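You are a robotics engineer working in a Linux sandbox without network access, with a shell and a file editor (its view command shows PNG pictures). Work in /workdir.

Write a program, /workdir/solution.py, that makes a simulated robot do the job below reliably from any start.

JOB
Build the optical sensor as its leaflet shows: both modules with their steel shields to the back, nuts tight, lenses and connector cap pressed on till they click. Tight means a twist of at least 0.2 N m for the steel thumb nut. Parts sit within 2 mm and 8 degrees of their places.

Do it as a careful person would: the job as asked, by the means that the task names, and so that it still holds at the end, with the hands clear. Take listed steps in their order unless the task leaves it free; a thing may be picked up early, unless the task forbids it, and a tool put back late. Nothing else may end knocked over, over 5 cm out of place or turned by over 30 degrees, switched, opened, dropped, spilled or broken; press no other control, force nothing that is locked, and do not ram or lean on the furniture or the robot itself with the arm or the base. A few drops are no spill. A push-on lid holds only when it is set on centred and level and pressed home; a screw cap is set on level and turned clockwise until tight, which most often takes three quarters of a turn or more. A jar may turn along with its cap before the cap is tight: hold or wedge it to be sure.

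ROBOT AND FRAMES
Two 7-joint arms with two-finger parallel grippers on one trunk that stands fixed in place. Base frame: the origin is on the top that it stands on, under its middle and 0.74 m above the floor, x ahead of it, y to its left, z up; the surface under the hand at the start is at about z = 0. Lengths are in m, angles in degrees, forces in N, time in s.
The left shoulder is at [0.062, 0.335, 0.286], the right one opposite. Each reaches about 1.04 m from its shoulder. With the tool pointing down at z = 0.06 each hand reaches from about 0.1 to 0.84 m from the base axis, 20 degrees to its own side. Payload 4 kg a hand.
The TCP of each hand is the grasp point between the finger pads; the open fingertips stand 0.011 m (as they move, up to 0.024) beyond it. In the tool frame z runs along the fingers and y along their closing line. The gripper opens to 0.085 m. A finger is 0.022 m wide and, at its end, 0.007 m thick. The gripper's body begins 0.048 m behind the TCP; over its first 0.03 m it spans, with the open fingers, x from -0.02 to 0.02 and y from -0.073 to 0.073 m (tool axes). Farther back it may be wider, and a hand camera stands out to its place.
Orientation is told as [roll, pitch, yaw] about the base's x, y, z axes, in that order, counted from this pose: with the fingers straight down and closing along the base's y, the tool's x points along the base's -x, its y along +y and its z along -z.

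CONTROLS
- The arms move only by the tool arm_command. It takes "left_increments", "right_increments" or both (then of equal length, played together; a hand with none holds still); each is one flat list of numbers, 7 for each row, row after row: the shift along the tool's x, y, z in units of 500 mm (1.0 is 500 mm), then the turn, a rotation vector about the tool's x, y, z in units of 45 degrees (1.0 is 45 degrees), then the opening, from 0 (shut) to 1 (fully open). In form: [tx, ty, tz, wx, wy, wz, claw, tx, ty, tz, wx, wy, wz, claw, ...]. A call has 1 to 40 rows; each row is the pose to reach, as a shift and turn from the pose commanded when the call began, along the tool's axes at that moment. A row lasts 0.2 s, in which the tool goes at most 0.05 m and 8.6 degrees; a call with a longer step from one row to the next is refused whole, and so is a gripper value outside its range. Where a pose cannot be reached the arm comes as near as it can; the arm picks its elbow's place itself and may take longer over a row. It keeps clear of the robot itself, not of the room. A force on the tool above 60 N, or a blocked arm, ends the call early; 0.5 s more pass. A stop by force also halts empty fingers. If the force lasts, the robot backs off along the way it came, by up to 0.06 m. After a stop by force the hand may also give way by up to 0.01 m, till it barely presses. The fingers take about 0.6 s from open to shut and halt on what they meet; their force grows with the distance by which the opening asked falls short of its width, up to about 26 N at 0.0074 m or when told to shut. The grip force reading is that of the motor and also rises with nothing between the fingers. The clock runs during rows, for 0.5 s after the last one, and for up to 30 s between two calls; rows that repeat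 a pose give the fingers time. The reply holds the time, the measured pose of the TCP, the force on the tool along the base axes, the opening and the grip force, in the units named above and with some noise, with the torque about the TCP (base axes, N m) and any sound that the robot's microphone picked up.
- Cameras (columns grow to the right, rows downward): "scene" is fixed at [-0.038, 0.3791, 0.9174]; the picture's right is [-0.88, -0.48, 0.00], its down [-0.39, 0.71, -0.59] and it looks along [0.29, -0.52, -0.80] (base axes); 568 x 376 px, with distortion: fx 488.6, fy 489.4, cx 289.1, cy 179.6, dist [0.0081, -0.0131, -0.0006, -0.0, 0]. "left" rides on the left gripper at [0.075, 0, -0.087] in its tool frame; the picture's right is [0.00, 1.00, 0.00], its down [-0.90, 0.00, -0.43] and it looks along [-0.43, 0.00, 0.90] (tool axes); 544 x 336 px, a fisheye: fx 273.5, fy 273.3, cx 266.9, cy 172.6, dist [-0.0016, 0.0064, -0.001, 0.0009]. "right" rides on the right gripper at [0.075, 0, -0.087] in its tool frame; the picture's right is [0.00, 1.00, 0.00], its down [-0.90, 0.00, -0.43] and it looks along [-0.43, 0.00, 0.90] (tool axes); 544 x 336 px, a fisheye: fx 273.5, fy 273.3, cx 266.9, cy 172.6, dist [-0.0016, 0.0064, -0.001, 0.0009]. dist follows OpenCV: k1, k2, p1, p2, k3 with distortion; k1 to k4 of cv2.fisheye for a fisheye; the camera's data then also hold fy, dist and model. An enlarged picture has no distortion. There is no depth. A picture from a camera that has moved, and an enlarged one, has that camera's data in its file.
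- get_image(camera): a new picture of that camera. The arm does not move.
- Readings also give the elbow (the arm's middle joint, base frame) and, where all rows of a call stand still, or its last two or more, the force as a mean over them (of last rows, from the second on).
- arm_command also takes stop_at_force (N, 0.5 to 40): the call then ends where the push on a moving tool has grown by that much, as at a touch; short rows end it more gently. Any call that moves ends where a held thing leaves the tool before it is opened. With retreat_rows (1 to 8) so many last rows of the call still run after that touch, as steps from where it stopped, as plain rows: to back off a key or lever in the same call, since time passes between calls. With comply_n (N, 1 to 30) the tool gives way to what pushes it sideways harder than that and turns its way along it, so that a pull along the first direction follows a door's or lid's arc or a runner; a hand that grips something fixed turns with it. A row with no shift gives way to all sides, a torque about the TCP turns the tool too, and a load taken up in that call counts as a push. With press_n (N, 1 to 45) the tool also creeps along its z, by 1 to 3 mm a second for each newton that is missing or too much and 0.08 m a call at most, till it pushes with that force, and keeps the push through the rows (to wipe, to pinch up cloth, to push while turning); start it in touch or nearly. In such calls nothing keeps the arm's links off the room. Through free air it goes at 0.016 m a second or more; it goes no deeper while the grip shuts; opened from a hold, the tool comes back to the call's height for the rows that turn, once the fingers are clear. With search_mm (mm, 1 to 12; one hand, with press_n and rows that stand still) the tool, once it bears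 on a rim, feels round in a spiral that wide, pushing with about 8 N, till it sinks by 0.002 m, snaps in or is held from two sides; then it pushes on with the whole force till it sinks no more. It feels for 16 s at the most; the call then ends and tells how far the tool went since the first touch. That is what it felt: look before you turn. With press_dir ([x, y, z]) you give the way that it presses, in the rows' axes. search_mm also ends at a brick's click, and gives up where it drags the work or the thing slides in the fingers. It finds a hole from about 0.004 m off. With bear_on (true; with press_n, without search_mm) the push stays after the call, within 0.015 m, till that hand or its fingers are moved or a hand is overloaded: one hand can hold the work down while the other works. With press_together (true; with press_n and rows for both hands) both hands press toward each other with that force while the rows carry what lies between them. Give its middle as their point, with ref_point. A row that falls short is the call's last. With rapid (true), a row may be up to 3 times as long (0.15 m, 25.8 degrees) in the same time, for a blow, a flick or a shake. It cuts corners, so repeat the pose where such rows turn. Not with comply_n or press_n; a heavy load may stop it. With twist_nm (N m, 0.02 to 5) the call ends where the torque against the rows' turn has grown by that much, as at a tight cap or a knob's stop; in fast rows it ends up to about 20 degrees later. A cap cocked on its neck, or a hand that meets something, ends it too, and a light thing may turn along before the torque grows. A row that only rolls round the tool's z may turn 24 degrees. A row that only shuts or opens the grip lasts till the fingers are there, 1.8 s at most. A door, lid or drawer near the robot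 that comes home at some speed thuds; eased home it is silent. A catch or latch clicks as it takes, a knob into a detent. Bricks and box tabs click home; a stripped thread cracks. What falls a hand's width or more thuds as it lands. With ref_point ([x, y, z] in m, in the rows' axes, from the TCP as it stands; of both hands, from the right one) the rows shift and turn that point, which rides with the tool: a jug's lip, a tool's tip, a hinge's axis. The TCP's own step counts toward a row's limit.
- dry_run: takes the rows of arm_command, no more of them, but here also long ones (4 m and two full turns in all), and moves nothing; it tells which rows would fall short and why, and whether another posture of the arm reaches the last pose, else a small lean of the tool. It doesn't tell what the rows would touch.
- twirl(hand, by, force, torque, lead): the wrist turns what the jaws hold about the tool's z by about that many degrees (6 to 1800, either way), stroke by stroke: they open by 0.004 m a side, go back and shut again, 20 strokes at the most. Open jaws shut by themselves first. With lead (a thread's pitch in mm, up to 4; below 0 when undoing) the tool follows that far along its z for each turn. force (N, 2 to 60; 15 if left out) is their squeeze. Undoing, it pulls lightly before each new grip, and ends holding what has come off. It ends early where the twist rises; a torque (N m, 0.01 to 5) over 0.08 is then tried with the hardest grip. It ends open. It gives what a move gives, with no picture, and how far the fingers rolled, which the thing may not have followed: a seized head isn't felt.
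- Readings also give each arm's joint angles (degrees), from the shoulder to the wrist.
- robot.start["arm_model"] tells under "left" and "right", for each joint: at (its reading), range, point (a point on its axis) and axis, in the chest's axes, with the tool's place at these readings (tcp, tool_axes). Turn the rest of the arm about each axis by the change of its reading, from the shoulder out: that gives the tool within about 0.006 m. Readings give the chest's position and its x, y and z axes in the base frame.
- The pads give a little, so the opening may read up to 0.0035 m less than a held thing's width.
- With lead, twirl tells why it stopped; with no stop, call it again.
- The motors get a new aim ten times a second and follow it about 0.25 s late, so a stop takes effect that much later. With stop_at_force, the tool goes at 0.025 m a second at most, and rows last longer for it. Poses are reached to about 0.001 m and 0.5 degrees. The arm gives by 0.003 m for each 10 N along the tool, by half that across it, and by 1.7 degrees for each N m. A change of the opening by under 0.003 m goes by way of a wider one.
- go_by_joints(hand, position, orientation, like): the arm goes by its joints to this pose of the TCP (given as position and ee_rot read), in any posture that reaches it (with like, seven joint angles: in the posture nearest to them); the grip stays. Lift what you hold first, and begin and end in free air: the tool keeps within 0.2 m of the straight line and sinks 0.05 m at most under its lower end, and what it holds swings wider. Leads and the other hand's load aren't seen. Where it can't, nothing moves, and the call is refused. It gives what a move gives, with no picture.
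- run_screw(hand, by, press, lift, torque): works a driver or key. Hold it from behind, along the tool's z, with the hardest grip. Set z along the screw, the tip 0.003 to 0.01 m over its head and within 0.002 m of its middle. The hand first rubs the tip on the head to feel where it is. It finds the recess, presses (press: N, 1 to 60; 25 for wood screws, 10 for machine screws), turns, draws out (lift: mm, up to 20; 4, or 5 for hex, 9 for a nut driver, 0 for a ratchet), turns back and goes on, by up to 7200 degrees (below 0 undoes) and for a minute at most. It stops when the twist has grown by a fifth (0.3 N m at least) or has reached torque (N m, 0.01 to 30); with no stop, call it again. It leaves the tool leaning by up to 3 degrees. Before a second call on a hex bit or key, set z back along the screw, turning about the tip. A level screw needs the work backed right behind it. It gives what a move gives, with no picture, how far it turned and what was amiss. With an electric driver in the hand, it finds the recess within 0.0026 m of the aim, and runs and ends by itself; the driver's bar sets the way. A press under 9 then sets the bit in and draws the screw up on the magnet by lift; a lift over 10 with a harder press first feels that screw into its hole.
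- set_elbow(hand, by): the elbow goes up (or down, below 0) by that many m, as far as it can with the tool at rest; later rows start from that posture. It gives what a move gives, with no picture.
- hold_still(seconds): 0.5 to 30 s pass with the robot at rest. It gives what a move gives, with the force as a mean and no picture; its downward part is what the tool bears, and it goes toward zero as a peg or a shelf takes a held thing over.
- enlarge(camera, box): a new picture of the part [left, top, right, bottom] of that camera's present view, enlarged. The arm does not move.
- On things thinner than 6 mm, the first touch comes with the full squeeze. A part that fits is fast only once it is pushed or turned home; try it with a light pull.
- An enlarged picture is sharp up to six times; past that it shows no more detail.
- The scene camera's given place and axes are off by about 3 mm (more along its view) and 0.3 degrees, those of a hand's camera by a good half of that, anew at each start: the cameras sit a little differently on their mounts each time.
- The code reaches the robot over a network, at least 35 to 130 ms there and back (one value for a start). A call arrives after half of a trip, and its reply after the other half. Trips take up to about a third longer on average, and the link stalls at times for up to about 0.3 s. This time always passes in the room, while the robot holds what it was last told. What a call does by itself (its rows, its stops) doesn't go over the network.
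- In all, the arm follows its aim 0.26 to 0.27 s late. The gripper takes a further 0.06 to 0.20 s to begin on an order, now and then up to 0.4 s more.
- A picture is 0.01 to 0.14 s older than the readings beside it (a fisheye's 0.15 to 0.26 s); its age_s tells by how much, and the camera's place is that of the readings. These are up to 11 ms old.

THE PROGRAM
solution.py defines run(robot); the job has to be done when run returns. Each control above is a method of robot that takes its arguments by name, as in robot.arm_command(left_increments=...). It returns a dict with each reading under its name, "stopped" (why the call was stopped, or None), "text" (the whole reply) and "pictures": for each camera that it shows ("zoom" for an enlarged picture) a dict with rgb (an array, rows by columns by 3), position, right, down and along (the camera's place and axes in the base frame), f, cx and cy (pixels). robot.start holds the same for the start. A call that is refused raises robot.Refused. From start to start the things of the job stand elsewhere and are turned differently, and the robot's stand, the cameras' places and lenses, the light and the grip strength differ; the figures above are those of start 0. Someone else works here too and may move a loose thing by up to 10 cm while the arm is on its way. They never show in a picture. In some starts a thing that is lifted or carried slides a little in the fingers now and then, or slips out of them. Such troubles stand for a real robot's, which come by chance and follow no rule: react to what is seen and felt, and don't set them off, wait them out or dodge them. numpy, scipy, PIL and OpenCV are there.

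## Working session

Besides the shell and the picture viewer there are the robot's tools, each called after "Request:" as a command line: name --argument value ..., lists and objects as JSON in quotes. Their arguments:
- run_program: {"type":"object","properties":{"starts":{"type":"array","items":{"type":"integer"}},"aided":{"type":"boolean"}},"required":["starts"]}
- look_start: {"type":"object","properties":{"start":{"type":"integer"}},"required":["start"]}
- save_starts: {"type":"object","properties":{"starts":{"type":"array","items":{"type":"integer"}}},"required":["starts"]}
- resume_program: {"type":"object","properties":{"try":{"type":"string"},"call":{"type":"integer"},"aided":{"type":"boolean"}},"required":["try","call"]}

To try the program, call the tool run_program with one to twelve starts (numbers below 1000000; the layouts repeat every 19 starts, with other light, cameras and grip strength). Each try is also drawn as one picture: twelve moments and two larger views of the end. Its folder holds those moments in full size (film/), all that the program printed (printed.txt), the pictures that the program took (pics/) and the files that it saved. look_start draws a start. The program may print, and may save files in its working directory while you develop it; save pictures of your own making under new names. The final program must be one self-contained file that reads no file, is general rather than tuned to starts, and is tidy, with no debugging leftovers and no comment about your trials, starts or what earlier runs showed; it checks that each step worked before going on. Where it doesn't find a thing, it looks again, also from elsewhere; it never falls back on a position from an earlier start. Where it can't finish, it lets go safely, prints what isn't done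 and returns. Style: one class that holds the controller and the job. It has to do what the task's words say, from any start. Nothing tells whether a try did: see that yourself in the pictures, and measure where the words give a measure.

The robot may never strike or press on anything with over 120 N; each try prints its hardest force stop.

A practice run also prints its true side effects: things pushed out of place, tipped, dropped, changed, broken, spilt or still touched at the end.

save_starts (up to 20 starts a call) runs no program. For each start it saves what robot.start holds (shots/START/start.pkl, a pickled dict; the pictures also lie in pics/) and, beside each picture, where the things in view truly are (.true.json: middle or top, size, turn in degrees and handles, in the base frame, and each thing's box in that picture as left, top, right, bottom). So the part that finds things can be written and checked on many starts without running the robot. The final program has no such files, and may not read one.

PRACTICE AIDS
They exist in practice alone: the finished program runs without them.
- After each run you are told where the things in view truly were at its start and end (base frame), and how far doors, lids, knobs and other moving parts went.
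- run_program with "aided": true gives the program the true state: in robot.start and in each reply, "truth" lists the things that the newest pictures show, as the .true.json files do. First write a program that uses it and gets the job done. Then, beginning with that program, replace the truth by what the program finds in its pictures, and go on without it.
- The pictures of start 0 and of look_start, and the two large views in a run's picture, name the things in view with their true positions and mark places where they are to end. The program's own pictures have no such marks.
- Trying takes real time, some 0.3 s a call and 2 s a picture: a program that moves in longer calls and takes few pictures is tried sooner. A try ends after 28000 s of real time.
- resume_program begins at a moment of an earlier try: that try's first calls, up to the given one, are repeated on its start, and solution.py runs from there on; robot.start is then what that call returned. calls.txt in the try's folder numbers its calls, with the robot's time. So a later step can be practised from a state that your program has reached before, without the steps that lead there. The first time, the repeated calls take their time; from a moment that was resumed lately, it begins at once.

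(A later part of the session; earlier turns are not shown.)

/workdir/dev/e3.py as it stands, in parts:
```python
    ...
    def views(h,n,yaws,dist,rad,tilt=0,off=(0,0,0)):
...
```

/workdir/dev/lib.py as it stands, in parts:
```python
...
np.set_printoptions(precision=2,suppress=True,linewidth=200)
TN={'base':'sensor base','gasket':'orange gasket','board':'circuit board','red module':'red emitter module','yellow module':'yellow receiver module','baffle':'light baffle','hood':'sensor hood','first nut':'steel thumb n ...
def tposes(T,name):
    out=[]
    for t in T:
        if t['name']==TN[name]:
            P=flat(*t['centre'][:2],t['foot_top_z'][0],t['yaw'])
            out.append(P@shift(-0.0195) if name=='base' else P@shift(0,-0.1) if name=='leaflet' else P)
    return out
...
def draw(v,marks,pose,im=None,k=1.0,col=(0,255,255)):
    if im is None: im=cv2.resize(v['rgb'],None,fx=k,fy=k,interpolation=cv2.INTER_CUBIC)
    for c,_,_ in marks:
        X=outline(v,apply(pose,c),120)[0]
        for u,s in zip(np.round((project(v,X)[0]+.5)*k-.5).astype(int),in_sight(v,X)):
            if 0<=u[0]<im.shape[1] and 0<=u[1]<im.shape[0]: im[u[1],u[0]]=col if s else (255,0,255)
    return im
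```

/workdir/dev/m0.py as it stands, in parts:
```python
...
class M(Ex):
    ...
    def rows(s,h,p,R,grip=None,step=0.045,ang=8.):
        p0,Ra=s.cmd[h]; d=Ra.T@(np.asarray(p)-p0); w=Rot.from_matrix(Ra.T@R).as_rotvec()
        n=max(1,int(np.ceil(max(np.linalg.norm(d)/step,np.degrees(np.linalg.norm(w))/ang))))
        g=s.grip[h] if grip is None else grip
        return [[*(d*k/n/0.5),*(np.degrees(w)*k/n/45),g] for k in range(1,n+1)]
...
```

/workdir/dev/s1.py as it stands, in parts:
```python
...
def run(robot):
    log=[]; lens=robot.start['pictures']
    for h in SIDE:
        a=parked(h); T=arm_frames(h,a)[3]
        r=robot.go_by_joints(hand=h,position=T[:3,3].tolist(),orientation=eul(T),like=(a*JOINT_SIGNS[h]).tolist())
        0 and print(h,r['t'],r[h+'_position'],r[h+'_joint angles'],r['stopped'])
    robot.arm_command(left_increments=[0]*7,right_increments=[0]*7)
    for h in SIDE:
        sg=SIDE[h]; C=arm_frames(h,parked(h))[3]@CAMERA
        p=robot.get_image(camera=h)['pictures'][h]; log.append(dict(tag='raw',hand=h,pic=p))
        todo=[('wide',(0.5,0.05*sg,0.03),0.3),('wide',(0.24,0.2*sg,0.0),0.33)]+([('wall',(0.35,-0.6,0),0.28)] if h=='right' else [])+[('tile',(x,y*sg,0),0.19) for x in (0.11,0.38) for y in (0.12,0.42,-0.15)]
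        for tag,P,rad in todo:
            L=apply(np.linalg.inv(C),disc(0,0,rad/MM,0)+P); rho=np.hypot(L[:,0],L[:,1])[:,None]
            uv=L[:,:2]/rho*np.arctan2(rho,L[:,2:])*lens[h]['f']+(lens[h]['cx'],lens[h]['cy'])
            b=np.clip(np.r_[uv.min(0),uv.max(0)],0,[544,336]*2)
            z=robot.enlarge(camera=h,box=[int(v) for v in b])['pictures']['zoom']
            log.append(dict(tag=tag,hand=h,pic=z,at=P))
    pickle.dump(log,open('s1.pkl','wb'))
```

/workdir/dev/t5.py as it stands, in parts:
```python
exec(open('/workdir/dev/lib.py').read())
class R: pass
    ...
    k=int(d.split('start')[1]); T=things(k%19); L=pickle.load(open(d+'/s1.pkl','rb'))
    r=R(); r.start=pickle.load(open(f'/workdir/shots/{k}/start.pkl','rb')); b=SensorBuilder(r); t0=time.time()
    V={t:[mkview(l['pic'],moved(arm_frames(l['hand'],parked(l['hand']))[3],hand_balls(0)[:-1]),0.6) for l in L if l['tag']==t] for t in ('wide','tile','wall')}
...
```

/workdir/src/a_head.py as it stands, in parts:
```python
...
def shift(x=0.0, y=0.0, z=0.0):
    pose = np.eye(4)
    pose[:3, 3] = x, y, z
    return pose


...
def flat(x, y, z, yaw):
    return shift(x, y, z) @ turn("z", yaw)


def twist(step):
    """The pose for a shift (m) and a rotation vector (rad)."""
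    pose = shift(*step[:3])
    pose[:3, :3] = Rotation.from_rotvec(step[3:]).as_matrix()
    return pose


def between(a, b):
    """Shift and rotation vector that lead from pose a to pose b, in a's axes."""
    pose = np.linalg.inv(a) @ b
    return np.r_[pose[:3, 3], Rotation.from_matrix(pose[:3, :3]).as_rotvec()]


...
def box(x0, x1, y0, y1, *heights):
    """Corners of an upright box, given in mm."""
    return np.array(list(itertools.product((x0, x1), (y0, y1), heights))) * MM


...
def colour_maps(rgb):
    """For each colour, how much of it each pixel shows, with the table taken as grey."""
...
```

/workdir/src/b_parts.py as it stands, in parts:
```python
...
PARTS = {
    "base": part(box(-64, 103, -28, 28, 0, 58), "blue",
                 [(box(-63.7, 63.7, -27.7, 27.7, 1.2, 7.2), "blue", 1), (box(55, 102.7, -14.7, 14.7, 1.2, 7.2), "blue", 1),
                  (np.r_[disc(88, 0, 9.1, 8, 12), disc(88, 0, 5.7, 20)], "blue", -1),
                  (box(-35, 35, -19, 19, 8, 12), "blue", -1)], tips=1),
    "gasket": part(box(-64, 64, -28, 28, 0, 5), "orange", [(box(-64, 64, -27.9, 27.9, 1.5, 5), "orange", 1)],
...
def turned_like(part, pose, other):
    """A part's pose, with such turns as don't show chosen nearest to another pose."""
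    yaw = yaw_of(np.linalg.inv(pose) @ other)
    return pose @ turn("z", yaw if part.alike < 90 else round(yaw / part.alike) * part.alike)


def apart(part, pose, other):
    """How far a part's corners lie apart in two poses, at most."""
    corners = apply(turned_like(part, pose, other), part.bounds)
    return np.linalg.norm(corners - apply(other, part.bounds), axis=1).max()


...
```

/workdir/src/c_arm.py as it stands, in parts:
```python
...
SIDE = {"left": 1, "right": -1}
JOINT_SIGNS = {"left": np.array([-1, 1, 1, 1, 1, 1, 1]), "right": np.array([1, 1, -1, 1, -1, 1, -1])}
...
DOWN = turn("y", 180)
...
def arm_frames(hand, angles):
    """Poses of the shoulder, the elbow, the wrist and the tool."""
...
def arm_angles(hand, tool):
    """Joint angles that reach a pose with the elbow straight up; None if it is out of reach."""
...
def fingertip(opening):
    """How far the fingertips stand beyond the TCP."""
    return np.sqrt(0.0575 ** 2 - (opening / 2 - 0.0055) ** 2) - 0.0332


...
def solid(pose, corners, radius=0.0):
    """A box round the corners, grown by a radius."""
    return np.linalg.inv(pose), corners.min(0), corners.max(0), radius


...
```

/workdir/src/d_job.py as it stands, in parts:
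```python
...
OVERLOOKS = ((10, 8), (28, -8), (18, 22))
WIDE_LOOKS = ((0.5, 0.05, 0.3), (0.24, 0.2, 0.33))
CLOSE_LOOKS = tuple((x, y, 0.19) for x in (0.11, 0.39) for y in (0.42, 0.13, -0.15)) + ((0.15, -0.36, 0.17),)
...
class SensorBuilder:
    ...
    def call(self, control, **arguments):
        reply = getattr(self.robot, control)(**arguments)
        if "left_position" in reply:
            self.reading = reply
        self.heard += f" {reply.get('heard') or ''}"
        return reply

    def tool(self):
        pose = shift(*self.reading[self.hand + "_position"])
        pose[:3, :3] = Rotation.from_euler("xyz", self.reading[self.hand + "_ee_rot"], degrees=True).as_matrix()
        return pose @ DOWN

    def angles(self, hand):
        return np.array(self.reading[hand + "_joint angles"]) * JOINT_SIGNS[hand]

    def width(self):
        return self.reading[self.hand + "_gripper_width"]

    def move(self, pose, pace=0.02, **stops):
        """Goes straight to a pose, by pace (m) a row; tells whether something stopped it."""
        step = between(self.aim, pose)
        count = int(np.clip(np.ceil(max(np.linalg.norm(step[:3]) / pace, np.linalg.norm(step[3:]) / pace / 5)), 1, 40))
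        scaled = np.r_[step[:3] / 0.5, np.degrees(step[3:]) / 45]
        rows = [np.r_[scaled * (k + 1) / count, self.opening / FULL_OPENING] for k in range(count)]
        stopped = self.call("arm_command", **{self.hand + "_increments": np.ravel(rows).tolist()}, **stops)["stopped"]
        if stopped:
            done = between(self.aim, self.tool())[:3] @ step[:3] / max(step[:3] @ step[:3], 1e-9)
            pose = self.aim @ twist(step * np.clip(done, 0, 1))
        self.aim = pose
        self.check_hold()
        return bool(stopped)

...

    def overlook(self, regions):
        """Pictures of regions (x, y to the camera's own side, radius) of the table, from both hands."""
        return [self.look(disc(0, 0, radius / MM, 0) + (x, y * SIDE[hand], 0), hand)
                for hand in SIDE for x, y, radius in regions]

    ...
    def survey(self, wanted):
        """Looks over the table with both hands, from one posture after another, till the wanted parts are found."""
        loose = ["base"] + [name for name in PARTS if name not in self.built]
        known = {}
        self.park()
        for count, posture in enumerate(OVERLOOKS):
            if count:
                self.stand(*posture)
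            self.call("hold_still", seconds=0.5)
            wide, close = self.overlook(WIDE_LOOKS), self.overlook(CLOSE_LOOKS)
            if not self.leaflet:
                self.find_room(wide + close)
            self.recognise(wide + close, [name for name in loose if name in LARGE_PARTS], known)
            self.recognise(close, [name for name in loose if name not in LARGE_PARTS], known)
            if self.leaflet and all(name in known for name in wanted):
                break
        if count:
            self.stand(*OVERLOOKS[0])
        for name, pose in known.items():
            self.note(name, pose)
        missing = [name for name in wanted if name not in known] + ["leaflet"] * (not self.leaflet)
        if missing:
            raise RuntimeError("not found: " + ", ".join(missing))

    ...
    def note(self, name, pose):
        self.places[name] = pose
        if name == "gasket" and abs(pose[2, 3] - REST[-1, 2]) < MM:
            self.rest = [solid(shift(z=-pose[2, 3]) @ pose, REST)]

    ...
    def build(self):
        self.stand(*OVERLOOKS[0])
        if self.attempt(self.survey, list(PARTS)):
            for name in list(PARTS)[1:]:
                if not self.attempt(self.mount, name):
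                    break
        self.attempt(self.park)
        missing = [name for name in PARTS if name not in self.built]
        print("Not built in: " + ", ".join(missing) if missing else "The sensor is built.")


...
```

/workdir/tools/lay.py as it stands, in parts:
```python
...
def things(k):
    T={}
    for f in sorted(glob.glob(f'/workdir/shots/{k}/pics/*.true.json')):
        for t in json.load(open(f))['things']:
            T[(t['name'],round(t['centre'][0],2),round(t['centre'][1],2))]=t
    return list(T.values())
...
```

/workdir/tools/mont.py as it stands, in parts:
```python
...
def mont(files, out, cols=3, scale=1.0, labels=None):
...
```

```bash
cd /workdir; python3 - <<'E'
s=open('src/d_job.py').read()
s=s.replace("WIDE_LOOKS = ((0.5, 0.05, 0.3), (0.24, 0.2, 0.33))","WIDE_LOOKS = ((0.5, 0.05, 0.3), (0.25, 0.28, 0.33))")
s=s.replace('''    def overlook(self, regions):''','''    def overlook(self, regions, ahead):''').replace("(x, y * SIDE[hand], 0), hand)","(x + ahead, y * SIDE[hand], 0), hand)")
s=s.replace("self.overlook(WIDE_LOOKS), self.overlook(CLOSE_LOOKS)","(self.overlook(regions, 0.06 * count) for regions in (WIDE_LOOKS, CLOSE_LOOKS))")
open('src/d_job.py','w').write(s)
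E
cat > dev/fake.py <<'E'
exec(open('/workdir/dev/lib.py').read())
WALL={0:-.75,1:-.7,10:-.6,14:-.6,15:-.45,17:-.65,2:-.74,5:-.75,6:-.45,9:-.55,16:-.45}
class Fake:
    class Refused(Exception): pass
    def __init__(s,k):
        s.start=pickle.load(open(f'/workdir/shots/{k}/start.pkl','rb')); s.r=dict(s.start); s.t=0; s.n=0
    def put(s,h,a):
        T=arm_frames(h,a)[3]; s.r={**s.r,h+'_position':T[:3,3],h+'_joint angles':a*JOINT_SIGNS[h],h+'_ee_rot':Rotation.from_matrix((T@DOWN)[:3,:3]).as_euler('xyz',True),'stopped':None,'heard':'snap'}; return s.r
    def go_by_joints(s,hand,like,**k):
        s.t+=0.7+np.abs(np.subtract(like,s.r[hand+'_joint angles'])).max()/20; s.n+=1; return s.put(hand,np.array(like)*JOINT_SIGNS[hand])
    def arm_command(s,**k):
        h='left' if 'left_increments' in k else 'right'; rows=np.reshape(k[h+'_increments'],(-1,7)); r=rows[-1]; s.t+=0.6+0.2*len(rows)
        a0=np.array(s.r[h+'_joint angles'])*JOINT_SIGNS[h]
        a=arm_angles(h,arm_frames(h,a0)[3]@twist(np.r_[r[:3]*.5,np.radians(r[3:6]*45)]))
        if a is None: print('   unreachable row',a0); a=a0
        s.put(h,a); s.r[h+'_gripper_width']=max(r[6]*0.085,s.w); return s.r
    def hold_still(s,seconds): s.t+=seconds; return s.r
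    def twirl(s,**k): s.t+=180; return {**s.r,'stopped':'twist'}
class B(SensorBuilder):
    def survey(s,wanted):
        T=things(s.k); 
        for n in PARTS: s.note(n,tposes(T,n)[n=='second nut'])
        P=tposes(T,'leaflet')[0]; s.leaflet=[solid(P@FACE,LEAFLET.bounds,0.012)]
        w=WALL.get(s.k,min(-0.45,min(p[1,3] for p in s.places.values())-0.15))
        s.room+=[solid(P,box(-2000,2000,190,500,0,2000)),solid(shift(y=w),box(-2000,2000,-500,0,0,2000),0.02)]
    def spot(s,n,m=0): return 0
    def look_at(s,*a): pass
    def measure_grip(s): pass
    def inspect(s,n): s.built.append(n)
    def is_home(s,n,t): return True
    def pick(s,n,h,hold,w):
        s.robot.w=w; tilt=np.degrees(np.arccos(min(1,-hold[2,2]))); s.log.append(h[0].upper()+(f'~{tilt:.0f}' if tilt>1 else '')); super().pick(n,h,hold,w)
    def release(s): super().release(); s.robot.w=0
    def ferry(s,n,way): s.log.append(f'[{n}'); super().ferry(n,way); s.log.append(f'{way[3][0,3]:.2f},{way[3][1,3]:.2f}]')
    def route(s,a,b):
        r=super().route(a,b); s.via+=len(r)-1; return r
fit_mount=lambda v,m,p:(shift(),p,1)
for k in map(int,sys.argv[1:]) if sys.argv[1:] else range(19):
    r=Fake(k); r.w=0; b=B(r); b.k=k; b.log=[]; b.via=0; t0=time.time(); _p=print
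    print=lambda *a:None if 'is built' in str(a) else _p('  ',*a)
    b.build(); print=_p; print(k,'cpu %.0f sim %.0f swings %d via %d'%(time.time()-t0,r.t,r.n,b.via),' '.join(b.log),flush=True)
E
python3 dev/fake.py
```

```text
0 cpu 2 sim 782 swings 38 via 2 R R R [yellow module R~15 0.14,0.06] R R R R L L R L
1 cpu 17 sim 844 swings 42 via 4 [base R 0.20,-0.06] R R [red module R~15 0.18,0.24] R R R R R L L L [cap L~15 0.24,-0.30] L
2 cpu 29 sim 852 swings 43 via 5 R R R [yellow module R~15 0.14,0.22] R R R R R [red lens L~15 0.30,-0.24] R [yellow lens L 0.28,-0.20] R R
3 cpu 20 sim 876 swings 41 via 1 R R [red module R~15 0.30,0.30] R R R L R [second nut R~15 0.26,-0.30] L L [yellow lens L~15 0.30,-0.30] L L
4 cpu 2 sim 756 swings 37 via 1 R R R R R L R L R L L
5 cpu 28 sim 833 swings 38 via 1 [base R 0.26,-0.02] R R R R R [hood L~15 0.20,-0.30] L L R R R R
6 cpu 4 sim 816 swings 41 via 3 L L L L [baffle R~15 0.14,0.18] R R L R L L L
7 cpu 35 sim 958 swings 52 via 4 R [board R~15 0.20,0.30] R R [yellow module L~15 0.42,0.28] R [baffle R~15 0.24,0.30] R [hood R~15 0.28,-0.30] L [first nut L~15 0.20,-0.30] L [second nut R~15 0.24,-0.30] L L L L
8 cpu 4 sim 783 swings 37 via 1 R R R R R L L R R [yellow lens L~15 0.22,-0.30] L L
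9 cpu 13 sim 755 swings 34 via 1 L L L [yellow module R~15 0.36,0.30] L L L L L L L L
10 cpu 46 sim 810 swings 39 via 3 R [board L~15 0.26,0.30] R R [yellow module R~15 0.22,0.30] R [baffle R~28 0.14,0.04] R R R R R R R
11 cpu 4 sim 778 swings 35 via 1 R R R R R R R R R [yellow lens L~15 0.22,-0.30] L L
12 cpu 4 sim 758 swings 39 via 3 R L L L R R R L L R L
13 cpu 5 sim 797 swings 40 via 2 R R L L R [hood L~15 0.14,-0.18] L L L L R L
14 cpu 35 sim 821 swings 44 via 5 R L R [yellow module R~28 0.20,0.30] R R [hood R~15 0.28,-0.30] L L R R R R
15 cpu 43 sim 818 swings 42 via 2 L [board L~15 0.28,0.30] R L R R [hood R~28 0.16,-0.02] R L L L L L
16 cpu 4 sim 748 swings 32 via 1 L L L L L L L L [red lens L~15 0.14,0.02] L L L
17 cpu 34 sim 832 swings 43 via 5 [base L 0.18,0.00] L R R R R L L L L [yellow lens L~28 0.14,-0.22] L L
18 cpu 35 sim 881 swings 45 via 3 R [board R~15 0.18,0.24] R R [yellow module R~15 0.14,0.08] R L L [first nut L~15 0.32,-0.30] L L L R [cap R~15 0.24,-0.30] L<string>:53: RuntimeWarning: invalid value encountered in sqrt
```

```bash
cd /workdir; sed -i 's|(opening / 2 - 0.0055) \*\* 2|(min(opening, FULL_OPENING) / 2 - 0.0055) ** 2|' src/c_arm.py
cat > dev/log.py <<'E'


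import pickle, os, time, traceback
np.set_printoptions(precision=1, suppress=True, linewidth=200)
TN={'base':'sensor base','gasket':'orange gasket','board':'circuit board','red module':'red emitter module','yellow module':'yellow receiver module','baffle':'light baffle','hood':'sensor hood','first nut':'steel thumb nut','second nut':'steel thumb nut','red lens':'red lens barrel','yellow lens':'yellow lens barrel','cap':'connector cap'}
FITS=[]
_fit=fit
def fit(view, marks, guess, *a, **k):
    pose,score=_fit(view,marks,guess,*a,**k); FITS.append((view.get('n'),marks,pose,score,guess)); del FITS[:-400]; return pose,score
def d6(a,b):
    s=between(a,b); return np.r_[s[:3]*1000,np.degrees(s[3:])]
class Logged(SensorBuilder):
    def __init__(s,robot):
        s.f=open('log.txt','w'); s.views=[]; s.truth=[]; s.nc=0; s.depth=0; super().__init__(robot)
    def say(s,*a): print(f"{s.reading['t']:5.0f} #{s.nc}",*a,file=s.f,flush=True)
    def call(s,control,**k):
        s.nc+=1
        try: r=super().call(control,**k)
        except Exception as e: s.say('REFUSED',control,e); raise
        if control=='enlarge': s.pic=r['pictures']['zoom']; s.truth=r.get('truth') or []
        h=s.hand
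        if control in('arm_command','twirl','go_by_joints'):
            ex={a:b for a,b in k.items() if a in('stop_at_force','torque','twist_nm','by')}
            s.say('   .',control[:3],h[0],ex or '',np.array(r[h+'_position'])*1000,'F',r[h+'_contact_force'],'w%.1f'%(r[h+'_gripper_width']*1000),'g%.0f'%r[h+'_finger_force'],r.get('heard') or '',(r['stopped'] or '')[:110],*( [r.get('fingers rolled'),r[h+'_joint angles']] if control=='twirl' else []))
        return r
    def look(s,*a,**k):
        v=super().look(*a,**k); v['n']=len(s.views)
        s.views.append(dict(jpg=cv2.imencode('.jpg',s.pic['rgb'],[1,95])[1],t=s.reading['t'],truth=s.truth,tool=s.tool(),grip=s.grip,held=s.held,fits=[],tag='',**{q:v[q] for q in('pose','f','centre','balls','least')})); return v
    def tr(s,name,pose):
        out=[]
        for t in s.truth:
            if t['name']==TN[name]:
                P=flat(*t['centre'][:2],t['foot_top_z'][0],t['yaw'])@shift(-0.0195*(name=='base')); P=turned_like(PARTS[name],P,pose); out.append((apart(PARTS[name],P,pose),f"truth err {d6(P,pose)[[0,1,2,5]]} tilt {t.get('tilt')}"))
        return min(out)[1] if out else ''
    def keep(s,tag,n=1,best=False):
        v=s.views[-1]; F=[f for f in FITS if f[0]==len(s.views)-1]; F=[max(F,key=lambda f:f[3])] if best and F else F[-n:]
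        v['tag']=tag; v['fits']=[f[1:] for f in F]; return F
    def spot(s,name,*a,**k):
        try: return super().spot(name,*a,**k)
        finally:
            for F in s.keep('spot '+name,best=True): s.say(f'spot {name} v{F[0]} s={F[3]:.2f} moved',d6(F[4],F[2])[[0,1,5]],s.tr(name,F[2]))
    def measure_grip(s,*a,**k):
        r=super().measure_grip(*a,**k); F=s.keep('grip '+s.held,best=True)[0]; T=np.linalg.inv(s.tool())
        D=T@F[2]@np.linalg.inv(T@F[4]); s.say(f'grip {s.held} v{F[0]} s={F[3]:.2f}',(T@F[2]-T@F[4])[:3,3]*1000,d6(np.eye(4),D)[3:],s.tr(s.held,F[2])); return r
    def inspect(s,name,*a):
        try: return super().inspect(name,*a)
        finally:
            A,B=s.keep('inspect '+name,2); s.say(f'inspect {name} v{A[0]} s={A[3]:.2f}/{B[3]:.2f} base',d6(A[4],A[2])[[0,1,5]],'own',d6(B[4],B[2])[[0,1,5]],s.tr('base',A[2]),s.tr(name,B[4]))
    def calibrate(s):
        super().calibrate(); s.say('calib',s.hand,np.round(d6(np.eye(4),s.mounts[s.hand]),2).tolist(),s.tr('base',s.places['base']))
    def survey(s,w):
        n=len(s.views); s.say('survey',w if len(w)<5 else 'all')
        try: super().survey(w)
        finally: s.say('surveyed',f'v{n}..{len(s.views)-1}',{k:(p[:3,3]*1000).round().astype(int).tolist() for k,p in s.places.items()})
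    def pick(s,name,hand,hold,width):
        s.say('PICK',name,hand,'tilt %.0f'%np.degrees(np.arccos(min(1,-hold[2,2]))),'w',width,'from',s.places[name][:3,3]*1000); return super().pick(name,hand,hold,width)
    def put_down(s,spot): s.say('PUT',s.held,spot[:3,3]*1000); return super().put_down(spot)
    def lower(s,name,target,*a):
        r=super().lower(name,target,*a); s.say(f'lowered {name}: off',d6(target,s.tool())); return r
    def attempt(s,step,*a):
        def f(*a):
            try: step(*a)
            except Exception as e: s.say('SETBACK',repr(e)); raise
        return super().attempt(f,*a)
def run(robot):
    b=Logged(robot); t0=time.process_time()
    try: b.build()
    finally: pickle.dump(b.views,open('views.pkl','wb')); b.say('cpu',time.process_time()-t0)
E
cat > tools/mk.sh <<'E'
cd /workdir; cat src/a_head.py src/b_parts.py src/c_arm.py src/d_job.py > out/final.py
if [ "$1" = final ]; then cp out/final.py solution.py; else cat out/final.py dev/log.py $1 > solution.py; fi
python3 -m pyflakes out/final.py 2>/dev/null; python3 -c "import ast;ast.parse(open('/workdir/solution.py').read())"; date
E
cat > tools/vw.py <<'E'
exec(open('/workdir/dev/lib.py').read())
def load(run):
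    V=pickle.load(open(glob.glob(f'/workdir/runs/{run}/views.pkl')[0],'rb'))
    return V
def full(v):
    v['rgb']=cv2.imdecode(v['jpg'],1); v['maps']=colour_maps(v['rgb']); return v
if __name__=='__main__':
    V=load(sys.argv[1]); sel=sys.argv[2]
    idx=eval(sel) if sel[0] in '[r' else [i for i,v in enumerate(V) if any(w in v['tag'] for w in sel.split(','))]
    ims=[]
    for i in idx:
        v=full(V[i]); im=v['rgb'].copy()
        for (m,p,s,g),c in zip(v['fits'],((0,255,255),(255,255,255))): draw(v,m,p,im,col=c)
        ims.append(im)
    mont(ims,'/workdir/out/a.png',int(sys.argv[3]),float(sys.argv[4]),[f"{i} {V[i]['tag']} "+' '.join('%.2f'%f[2] for f in V[i]['fits']) for i in idx])
E
sh tools/mk.sh
```

```text
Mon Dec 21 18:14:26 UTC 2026
```

Request:
run_program --starts '[4,0]' --aided true

```text
start 4: the program ran to its end; ended at 870 s after 778 calls; force stops 0; side effects: none; picture: runs/019_start4/film.png
truly, at the start (base frame, m): sensor base middle [0.429, -0.176, 0.028], turned 119.0 degrees; orange gasket middle [0.396, 0.025, 0.013], turned -90.0 degrees; circuit board middle [0.481, 0.097, 0.006], turned -109.0 degrees; light baffle middle [0.307, 0.131, 0.009], turned 58.0 degrees; sensor hood middle [0.112, -0.152, 0.015], turned 41.0 degrees; red emitter module middle [0.223, -0.102, 0.005], turned 122.0 degrees; yellow receiver module middle [0.117, 0.105, 0.005], turned 83.0 degrees; red lens barrel middle [0.506, -0.42, 0.009], turned -173.0 degrees; steel thumb nut middle [0.405, -0.466, 0.008], turned -112.0 degrees; yellow lens barrel middle [0.24, -0.3, 0.009], turned 83.0 degrees; steel thumb nut middle [0.27, -0.243, 0.008], turned -96.0 degrees; connector cap middle [0.269, -0.148, 0.009], turned -122.0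 degrees; sensor leaflet middle [0.632, -0.149, 0.133], turned -90.0 degrees; gasket rest middle [0.396, 0.025, 0.005], turned -90.0 degrees
truly, at the end (base frame, m): sensor base middle [0.429, -0.176, 0.028], turned 119.0 degrees; orange gasket middle [0.438, -0.194, 0.011], turned -61.0 degrees; circuit board middle [0.438, -0.194, 0.018], turned 119.0 degrees; light baffle middle [0.437, -0.194, 0.029], turned -61.0 degrees; sensor hood middle [0.437, -0.194, 0.028], turned 119.0 degrees; red emitter module middle [0.446, -0.21, 0.025], turned 119.0 degrees; red lens barrel middle [0.506, -0.42, 0.009], turned -173.0 degrees; steel thumb nut middle [0.405, -0.466, 0.008], turned -112.0 degrees; yellow lens barrel middle [0.24, -0.3, 0.009], turned 83.0 degrees; steel thumb nut middle [0.44, -0.2, 0.051], turned 162.0 degrees; connector cap middle [0.269, -0.148, 0.009], turned -122.0 degrees
Setback: the base isn't where it was
Setback: the board doesn't go in
Setback: the board doesn't go in
Setback: the board doesn't go in
Setback: the board doesn't go in
Setback: the base isn't where it was
Setback: the first nut isn't where it was
Setback: not found: base
Setback: not found: base
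Setback: not found: base
Setback: not found: base
Not built in: first nut, second nut, red lens, yellow lens, cap

start 0: the program ran to its end; ended at 483 s after 526 calls; force stops 0; side effects: none; picture: runs/019_start0/film.png
truly, at the start (base frame, m): sensor base middle [0.372, -0.174, 0.028], turned -137.0 degrees; orange gasket middle [0.307, 0.025, 0.013], turned -100.0 degrees; circuit board middle [0.334, 0.237, 0.006], turned -51.0 degrees; light baffle middle [0.377, 0.128, 0.009], turned 164.0 degrees; sensor hood middle [0.459, -0.464, 0.015], turned -134.0 degrees; red emitter module middle [0.216, -0.102, 0.005], turned 159.0 degrees; yellow receiver module middle [0.103, 0.059, 0.005], turned 103.0 degrees; red lens barrel middle [0.232, -0.299, 0.009], turned -30.0 degrees; steel thumb nut middle [0.299, -0.425, 0.008], turned 6.0 degrees; yellow lens barrel middle [0.446, -0.294, 0.009], turned 39.0 degrees; steel thumb nut middle [0.153, -0.138, 0.008], turned 122.0 degrees; connector cap middle [0.18, -0.255, 0.009], turned 157.0 degrees; sensor leaflet middle [0.633, -0.108, 0.133], turned -90.0 degrees; gasket rest middle [0.307, 0.025, 0.005], turned -100.0 degrees
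truly, at the end (base frame, m): sensor base middle [0.371, -0.174, 0.028], turned -137.0 degrees; orange gasket middle [0.385, -0.16, 0.011], turned -137.0 degrees; circuit board middle [0.385, -0.16, 0.018], turned -137.0 degrees; light baffle middle [0.377, 0.128, 0.009], turned 164.0 degrees; sensor hood middle [0.459, -0.464, 0.015], turned -134.0 degrees; red emitter module middle [0.399, -0.147, 0.025], turned -137.0 degrees; yellow receiver module middle [0.152, 0.04, 0.005], turned 120.0 degrees; red lens barrel middle [0.232, -0.299, 0.009], turned -30.0 degrees; steel thumb nut middle [0.299, -0.425, 0.008], turned 6.0 degrees; yellow lens barrel middle [0.446, -0.294, 0.009], turned 39.0 degrees; steel thumb nut middle [0.153, -0.138, 0.008], turned 122.0 degrees; connector cap middle [0.18, -0.255, 0.009], turned 157.0 degrees
Setback: the board doesn't go in
Setback: the board has left the fingers
Setback: the yellow module isn't where it was
Setback: the yellow module has left the fingers
Setback: not found: yellow module
Setback: not found: yellow module
Setback: not found: yellow module
Setback: not found: yellow module
Not built in: yellow module, baffle, hood, first nut, second nut, red lens, yellow lens, cap
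```

```bash
cd /workdir; grep -v "   \. " runs/019_start4/log.txt | cut -c1-170 | head -48; echo; sed -n '/PICK board/,/SETBACK/p' runs/019_start0/log.txt | cut -c1-150 | head -52
```

```text
   19 #4 survey all
   22 #26 surveyed v0..18 {'gasket': [394, 30, 10], 'hood': [114, -155, 0], 'board': [483, 93, 0], 'base': [435, -190, 0], 'cap': [266, -144, 0], 'first nut': [272, -245,
   42 #30 spot base v19 s=0.82 moved [ 3.4 -0.   0. ] truth err [-0.2  0.2 -0.  -0.4] tilt 0
   66 #47 calib right [-1.28, 1.31, -2.27, -0.05, 0.05, 0.01] truth err [-0.4  1.3 -0.  -0.3] tilt 0
   66 #47 PICK gasket right tilt 0 w 0.056 from [393.5  29.6  10. ]
   76 #51 spot gasket v26 s=1.00 moved [-4.6 -1.3  0.1] truth err [-0.   1.2 -0.   0.2] tilt 0
   83 #56 spot gasket v27 s=1.00 moved [-0.2 -0.1  0. ] truth err [-0.2  1.1 -0.   0.2] tilt 0
   92 #62 spot base v28 s=0.81 moved [-0.   0.3 -0.1] truth err [-0.5  1.6 -0.  -0.4] tilt 0
   92 #63 grip gasket v29 s=0.98 [-0.  -0.8  0.8] [0.  0.3 0. ] truth err [-0.6  0.8 -0.1  0.4] tilt 0
  104 #67 lowered gasket: off [-0.6  0.1 -0.5 -0.  -0.  -0.2]
  108 #72 inspect gasket v30 s=0.88/0.86 base [-0.2  0.6 -0.4] own [-0.5  0.1  0.4] truth err [-0.7  2.2 -0.  -0.8] tilt 0 truth err [-0.6  0.5 -0.  -0.8] tilt 0
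  108 #72 PICK board right tilt 0 w 0.04 from [482.6  92.9  -0. ]
  115 #76 spot board v31 s=0.96 moved [-2.7 -2.8  0. ] truth err [ 0.7 -0.  -0.   0.3] tilt 0
  122 #81 spot board v32 s=0.95 moved [ 0.2 -0.1  0.1] truth err [ 0.9 -0.1 -0.   0.4] tilt 0
  134 #87 spot base v33 s=0.62 moved [-0.6  0.   0.2] truth err [-1.3  2.3 -0.  -0.6] tilt 0
  134 #87 SETBACK RuntimeError("the base isn't where it was")
  135 #88 PUT board [ 360. -240.    0.]
  149 #96 spot board v34 s=0.96 moved [-1.7  0.1  0.1] truth err [-0.7  0.1 -0.   0.1] tilt 0
  149 #96 survey ['board', 'base']
  157 #117 surveyed v35..52 {'hood': [111, -154, 0], 'board': [360, -242, 0], 'cap': [266, -144, 0], 'first nut': [270, -244, 0], 'red module': [223, -103, 0], 'baffle': 
  157 #117 PICK board right tilt 0 w 0.04 from [ 360.1 -242.    -0. ]
  176 #121 spot board v53 s=0.96 moved [ 1.   0.6 -0. ] truth err [ 0.   0.5 -0.   0.1] tilt 0
  183 #126 spot board v54 s=0.95 moved [-0.   0.2  0. ] truth err [ 0.   0.7 -0.   0.1] tilt 0
  190 #132 spot base v55 s=0.81 moved [-4.5  1.1 -0.4] truth err [-0.4  2.7 -0.  -1.1] tilt 0
  190 #133 grip board v56 s=0.95 [ 0.1 -0.8  0.9] [ 0.  -0.1  0.1] truth err [-0.5  1.  -0.9 -0. ] tilt 0
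  199 #138 lowered board: off [-0.8  0.4 -8.8 -0.3 -0.3  0.1]
  205 #142 spot base v57 s=0.80 moved [ 4.   0.1 -0.5] truth err [-0.4  2.8 -0.  -1. ] tilt 0
  205 #143 grip board v58 s=0.95 [ 0.1 -1.   0.8] [ 0.  -0.1  0.1] truth err [-0.7  1.2 -1.2 -0.3] tilt 0
  214 #148 lowered board: off [ 0.3 -0.2 -8.8 -0.2 -0.1 -0.3]
  219 #152 spot base v59 s=0.82 moved [-0.1 -0.3  0. ] truth err [-0.6  2.5 -0.  -1. ] tilt 0
  219 #153 grip board v60 s=0.95 [-0.2 -0.7  0.7] [ 0.  -0.1  0.1] truth err [-1.3  0.8 -1.  -0.2] tilt 0
  228 #158 lowered board: off [ 0.8 -0.9 -8.8 -0.2 -0.1  0.1]
  231 #159 SETBACK RuntimeError("the board doesn't go in")
  232 #160 PUT board [ 360. -280.    0.]
  253 #168 spot board v61 s=0.96 moved [ 1.1 -0.2  0. ] truth err [ 1.1 -0.2 -0.   0. ] tilt 0
  253 #168 PICK board right tilt 0 w 0.04 from [ 359.8 -281.1   -0. ]
  257 #172 spot board v62 s=0.96 moved [-0.1 -0.2 -0. ] truth err [ 1.  -0.4 -0.   0. ] tilt 0
  264 #177 spot board v63 s=0.95 moved [0.5 0.3 0. ] truth err [ 1.5 -0.  -0.   0.1] tilt 0
  280 #183 spot base v64 s=0.80 moved [ 4.3 -0.1 -0.6] truth err [-0.5  3.  -0.  -1. ] tilt 0
  280 #184 grip board v65 s=0.95 [-2.  -1.1  0.8] [ 0. -0. -0.] truth err [-0.8  0.9 -0.2 -0.1] tilt 1
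  289 #189 lowered board: off [-0.1  0.5 -8.7 -0.2 -0.1  0.1]
  294 #193 spot base v66 s=0.82 moved [-0.3 -0.3 -0. ] truth err [-0.8  2.7 -0.  -1. ] tilt 0
  294 #194 grip board v67 s=0.95 [-2.3 -0.9  0.8] [ 0. -0.  0.] truth err [-0.6  1.2 -0.9 -0.1] tilt 0
  303 #199 lowered board: off [-0.3  0.5 -8.8 -0.1 -0.1  0.2]
  308 #203 spot base v68 s=0.79 moved [ 0.4  0.1 -0. ] truth err [-0.4  2.7 -0.  -1. ] tilt 0
  308 #204 grip board v69 s=0.95 [-1.9 -0.8  0.7] [ 0.  -0.1  0. ] truth err [-0.6  0.5 -0.8 -0.2] tilt 0
  318 #209 lowered board: off [ 0.1 -0.1 -8.8 -0.1 -0.1 -0.3]
  320 #210 SETBACK RuntimeError("the board doesn't go in")

  117 #72 PICK board right tilt 0 w 0.04 from [334.1 231.9  -0. ]
  118 #73    . arm r  [ 384.5 -160.4   95. ] F [0.3, -0.4, 0.2] w56.4 g0  
  121 #74    . go_ r  [333.8 231.8  94.3] F [0.5, -0.8, -0.2] w56.4 g0  
  122 #76 spot board v31 s=0.96 moved [-4.3  2.7 -0.2] truth err [-0.3 -0.5 -0.  -0.2] tilt 0
  123 #77    . arm r  [333.2 237.3  94.9] F [-0.5, 0.4, 0.9] w56.4 g0  
  126 #78    . arm r {'stop_at_force': 5} [332.8 235.9  42.1] F [1.3, -1.1, 0.5] w56.4 g0  
  129 #79    . arm r {'stop_at_force': 4} [333.4 236.6  24.9] F [0.0, 0.6, -0.1] w56.4 g0  
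  130 #81 spot board v32 s=0.96 moved [ 0.1 -0.2  0. ] truth err [-0.2 -0.7 -0.  -0.1] tilt 0
  131 #82    . arm r  [333.5 236.8  25.2] F [-0.1, 0.1, -0.6] w39.9 g25  
  133 #83    . arm r  [333.5 237.2  34.7] F [-0.2, 0.3, 0.6] w39.9 g25  
  134 #84    . arm r  [333.  237.1  95.6] F [-0.3, -0.2, -0.1] w39.9 g25  
  137 #85    . go_ r  [ 449.5 -229.5   95.6] F [0.2, 0.5, 1.0] w39.9 g26  
  138 #87 spot base v33 s=0.68 moved [-5.1  0.2  0.2] truth err [ 0.6 -1.6 -0.   0.3] tilt 0
  138 #88 grip board v34 s=0.95 [-1.6 -0.8  0.4] [ 0.  -0.4  0.1] truth err [ 0.5 -1.  -0.4 -0.5] tilt 0
  140 #89    . arm r  [ 384.5 -159.5   95.3] F [0.5, -0.4, 0.0] w39.9 g26  
  143 #90    . arm r {'stop_at_force': 4} [ 384.9 -159.7   49.1] F [-0.5, -0.2, -1.1] w39.9 g25  
  144 #91    . arm r  [ 384.9 -159.7   49.2] F [0.1, 0.2, -0.8] w39.9 g26  
  146 #92    . arm r {'stop_at_force': 4} [ 384.1 -160.1   46.3] F [0.1, -0.7, -0.1] w39.9 g26  stopped in row 5 (right hand): the force on the tool c
  147 #93    . arm r {'stop_at_force': 9} [ 384.  -160.1   46.3] F [-0.2, -0.2, 0.7] w39.9 g26  stopped in row 4 (right hand): the force on the tool c
  147 #93 lowered board: off [-0.7 -0.3 -9.1 -0.1 -0.   0.3]
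  150 #94    . arm r  [ 384.6 -159.7   95.6] F [-1.0, 0.4, -0.1] w39.9 g27  
  151 #95    . go_ r  [ 450.2 -229.2   95. ] F [0.0, 0.0, -0.9] w39.9 g25  
  152 #97 spot base v35 s=0.72 moved [-4.7  0.2  0.2] truth err [ 1.  -1.3 -0.   0.8] tilt 0
  152 #98 grip board v36 s=0.95 [-1.4 -0.8  0.8] [ 0.  -0.3  0.1] truth err [ 0.7 -0.2 -0.9 -0.6] tilt 0
  154 #99    . arm r  [ 385.5 -160.5   96.1] F [0.9, -0.6, -0.2] w39.7 g24  
  157 #100    . arm r {'stop_at_force': 4} [ 385.  -160.7   48.8] F [-0.1, 0.1, -0.4] w39.3 g23  
  158 #101    . arm r  [ 384.4 -159.8   50.2] F [0.1, 0.0, -0.6] w39.3 g23  
  159 #102    . arm r {'stop_at_force': 4} [ 384.7 -159.7   49.7] F [-1.2, -0.2, -0.2] w39.3 g24  stopped in row 2 (right hand): the force on the tool
  160 #103    . arm r {'stop_at_force': 9} [ 384.2 -160.    49.4] F [0.6, -0.7, -0.2] w39.8 g23  stopped in row 5 (right hand): the force on the tool 
  160 #103 lowered board: off [  0.   -0.6 -12.2   0.1   0.3   0.1]
  163 #104    . arm r  [ 384.1 -160.3   95.1] F [0.0, -0.2, -1.1] w39.2 g23  
  164 #105    . go_ r  [ 450.6 -229.    95. ] F [0.0, 0.1, -0.1] w39.2 g23  
  165 #107 spot base v37 s=0.72 moved [-0.6 -0.4 -0.5] truth err [ 0.4 -1.7 -0.   0.3] tilt 0
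  165 #108 grip board v38 s=0.94 [-0.6 -0.9  3.1] [0.  0.4 0.2] truth err [ 0.2 -0.6  0.5 -0.5] tilt 0
  168 #109    . arm r  [ 385.5 -160.2   95.2] F [-0.5, 0.0, -0.7] w39.2 g24  
  171 #110    . arm r {'stop_at_force': 4} [ 385.2 -159.8   49.5] F [0.4, -0.2, -0.5] w39.2 g23  
  171 #111    . arm r  [ 384.3 -160.1   49.5] F [-0.2, 0.4, 0.1] w39.2 g23  
  173 #112    . arm r {'stop_at_force': 4} [ 385.6 -159.9   48.3] F [0.6, -1.6, 0.2] w39.2 g23  stopped in row 4 (right hand): the force on the tool c
  175 #113    . arm r {'stop_at_force': 9} [ 385.7 -159.9   40.7] F [2.7, -1.7, 1.3] w39.2 g24  stopped in row 10 (right hand): the force on the tool 
  175 #113 lowered board: off [ 0.6  0.7 -3.5 -0.3 -0.   0.1]
  178 #114    . arm r  [ 384.4 -160.2   95.5] F [-0.2, 0.7, -0.4] w39.2 g23  
  178 #114 SETBACK RuntimeError("the board doesn't go in")
  190 #137 PICK board right tilt 0 w 0.04 from [425.9 -35.2   0. ]
  202 #138    . arm r  [ 429.  -265.2  579.2] F [-0.5, -0.5, -0.9] w56.6 g0  
  207 #139    . go_ r  [425.8 -35.1  93.6] F [0.3, -0.7, 0.8] w56.1 g0  
  208 #141 spot board v57 s=0.96 moved [ 1.7 -1.2  0.1] truth err [ 0.4 -0.5 -0.  -0.4] tilt 0
  209 #142    . arm r  [425.  -33.5  94.3] F [-0.1, -0.2, 0.2] w56.1 g0  
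  211 #143    . arm r {'stop_at_force': 5} [424.9 -33.5  42.5] F [-0.6, -0.6, -0.4] w56.1 g0  
  214 #144    . arm r {'stop_at_force': 4} [425.1 -33.3  24.3] F [0.2, -0.2, 0.8] w56.1 g0  
  215 #146 spot board v58 s=0.95 moved [ 0.1 -0.1 -0. ] truth err [ 0.5 -0.6 -0.  -0.4] tilt 0
  217 #147    . arm r  [425.2 -33.3  24.6] F [-0.4, -0.3, -0.4] w40.2 g25  
  218 #148    . arm r  [424.8 -33.4  35.1] F [0.3, 0.3, -0.5] w40.2 g26  
```

```bash
cd /workdir; python3 tools/vw.py 019_start4 "[19,20,21,22,23,24,25,26,28,29,30,33,55,56,57]" 5 0.66
```

```text
(no output)
```

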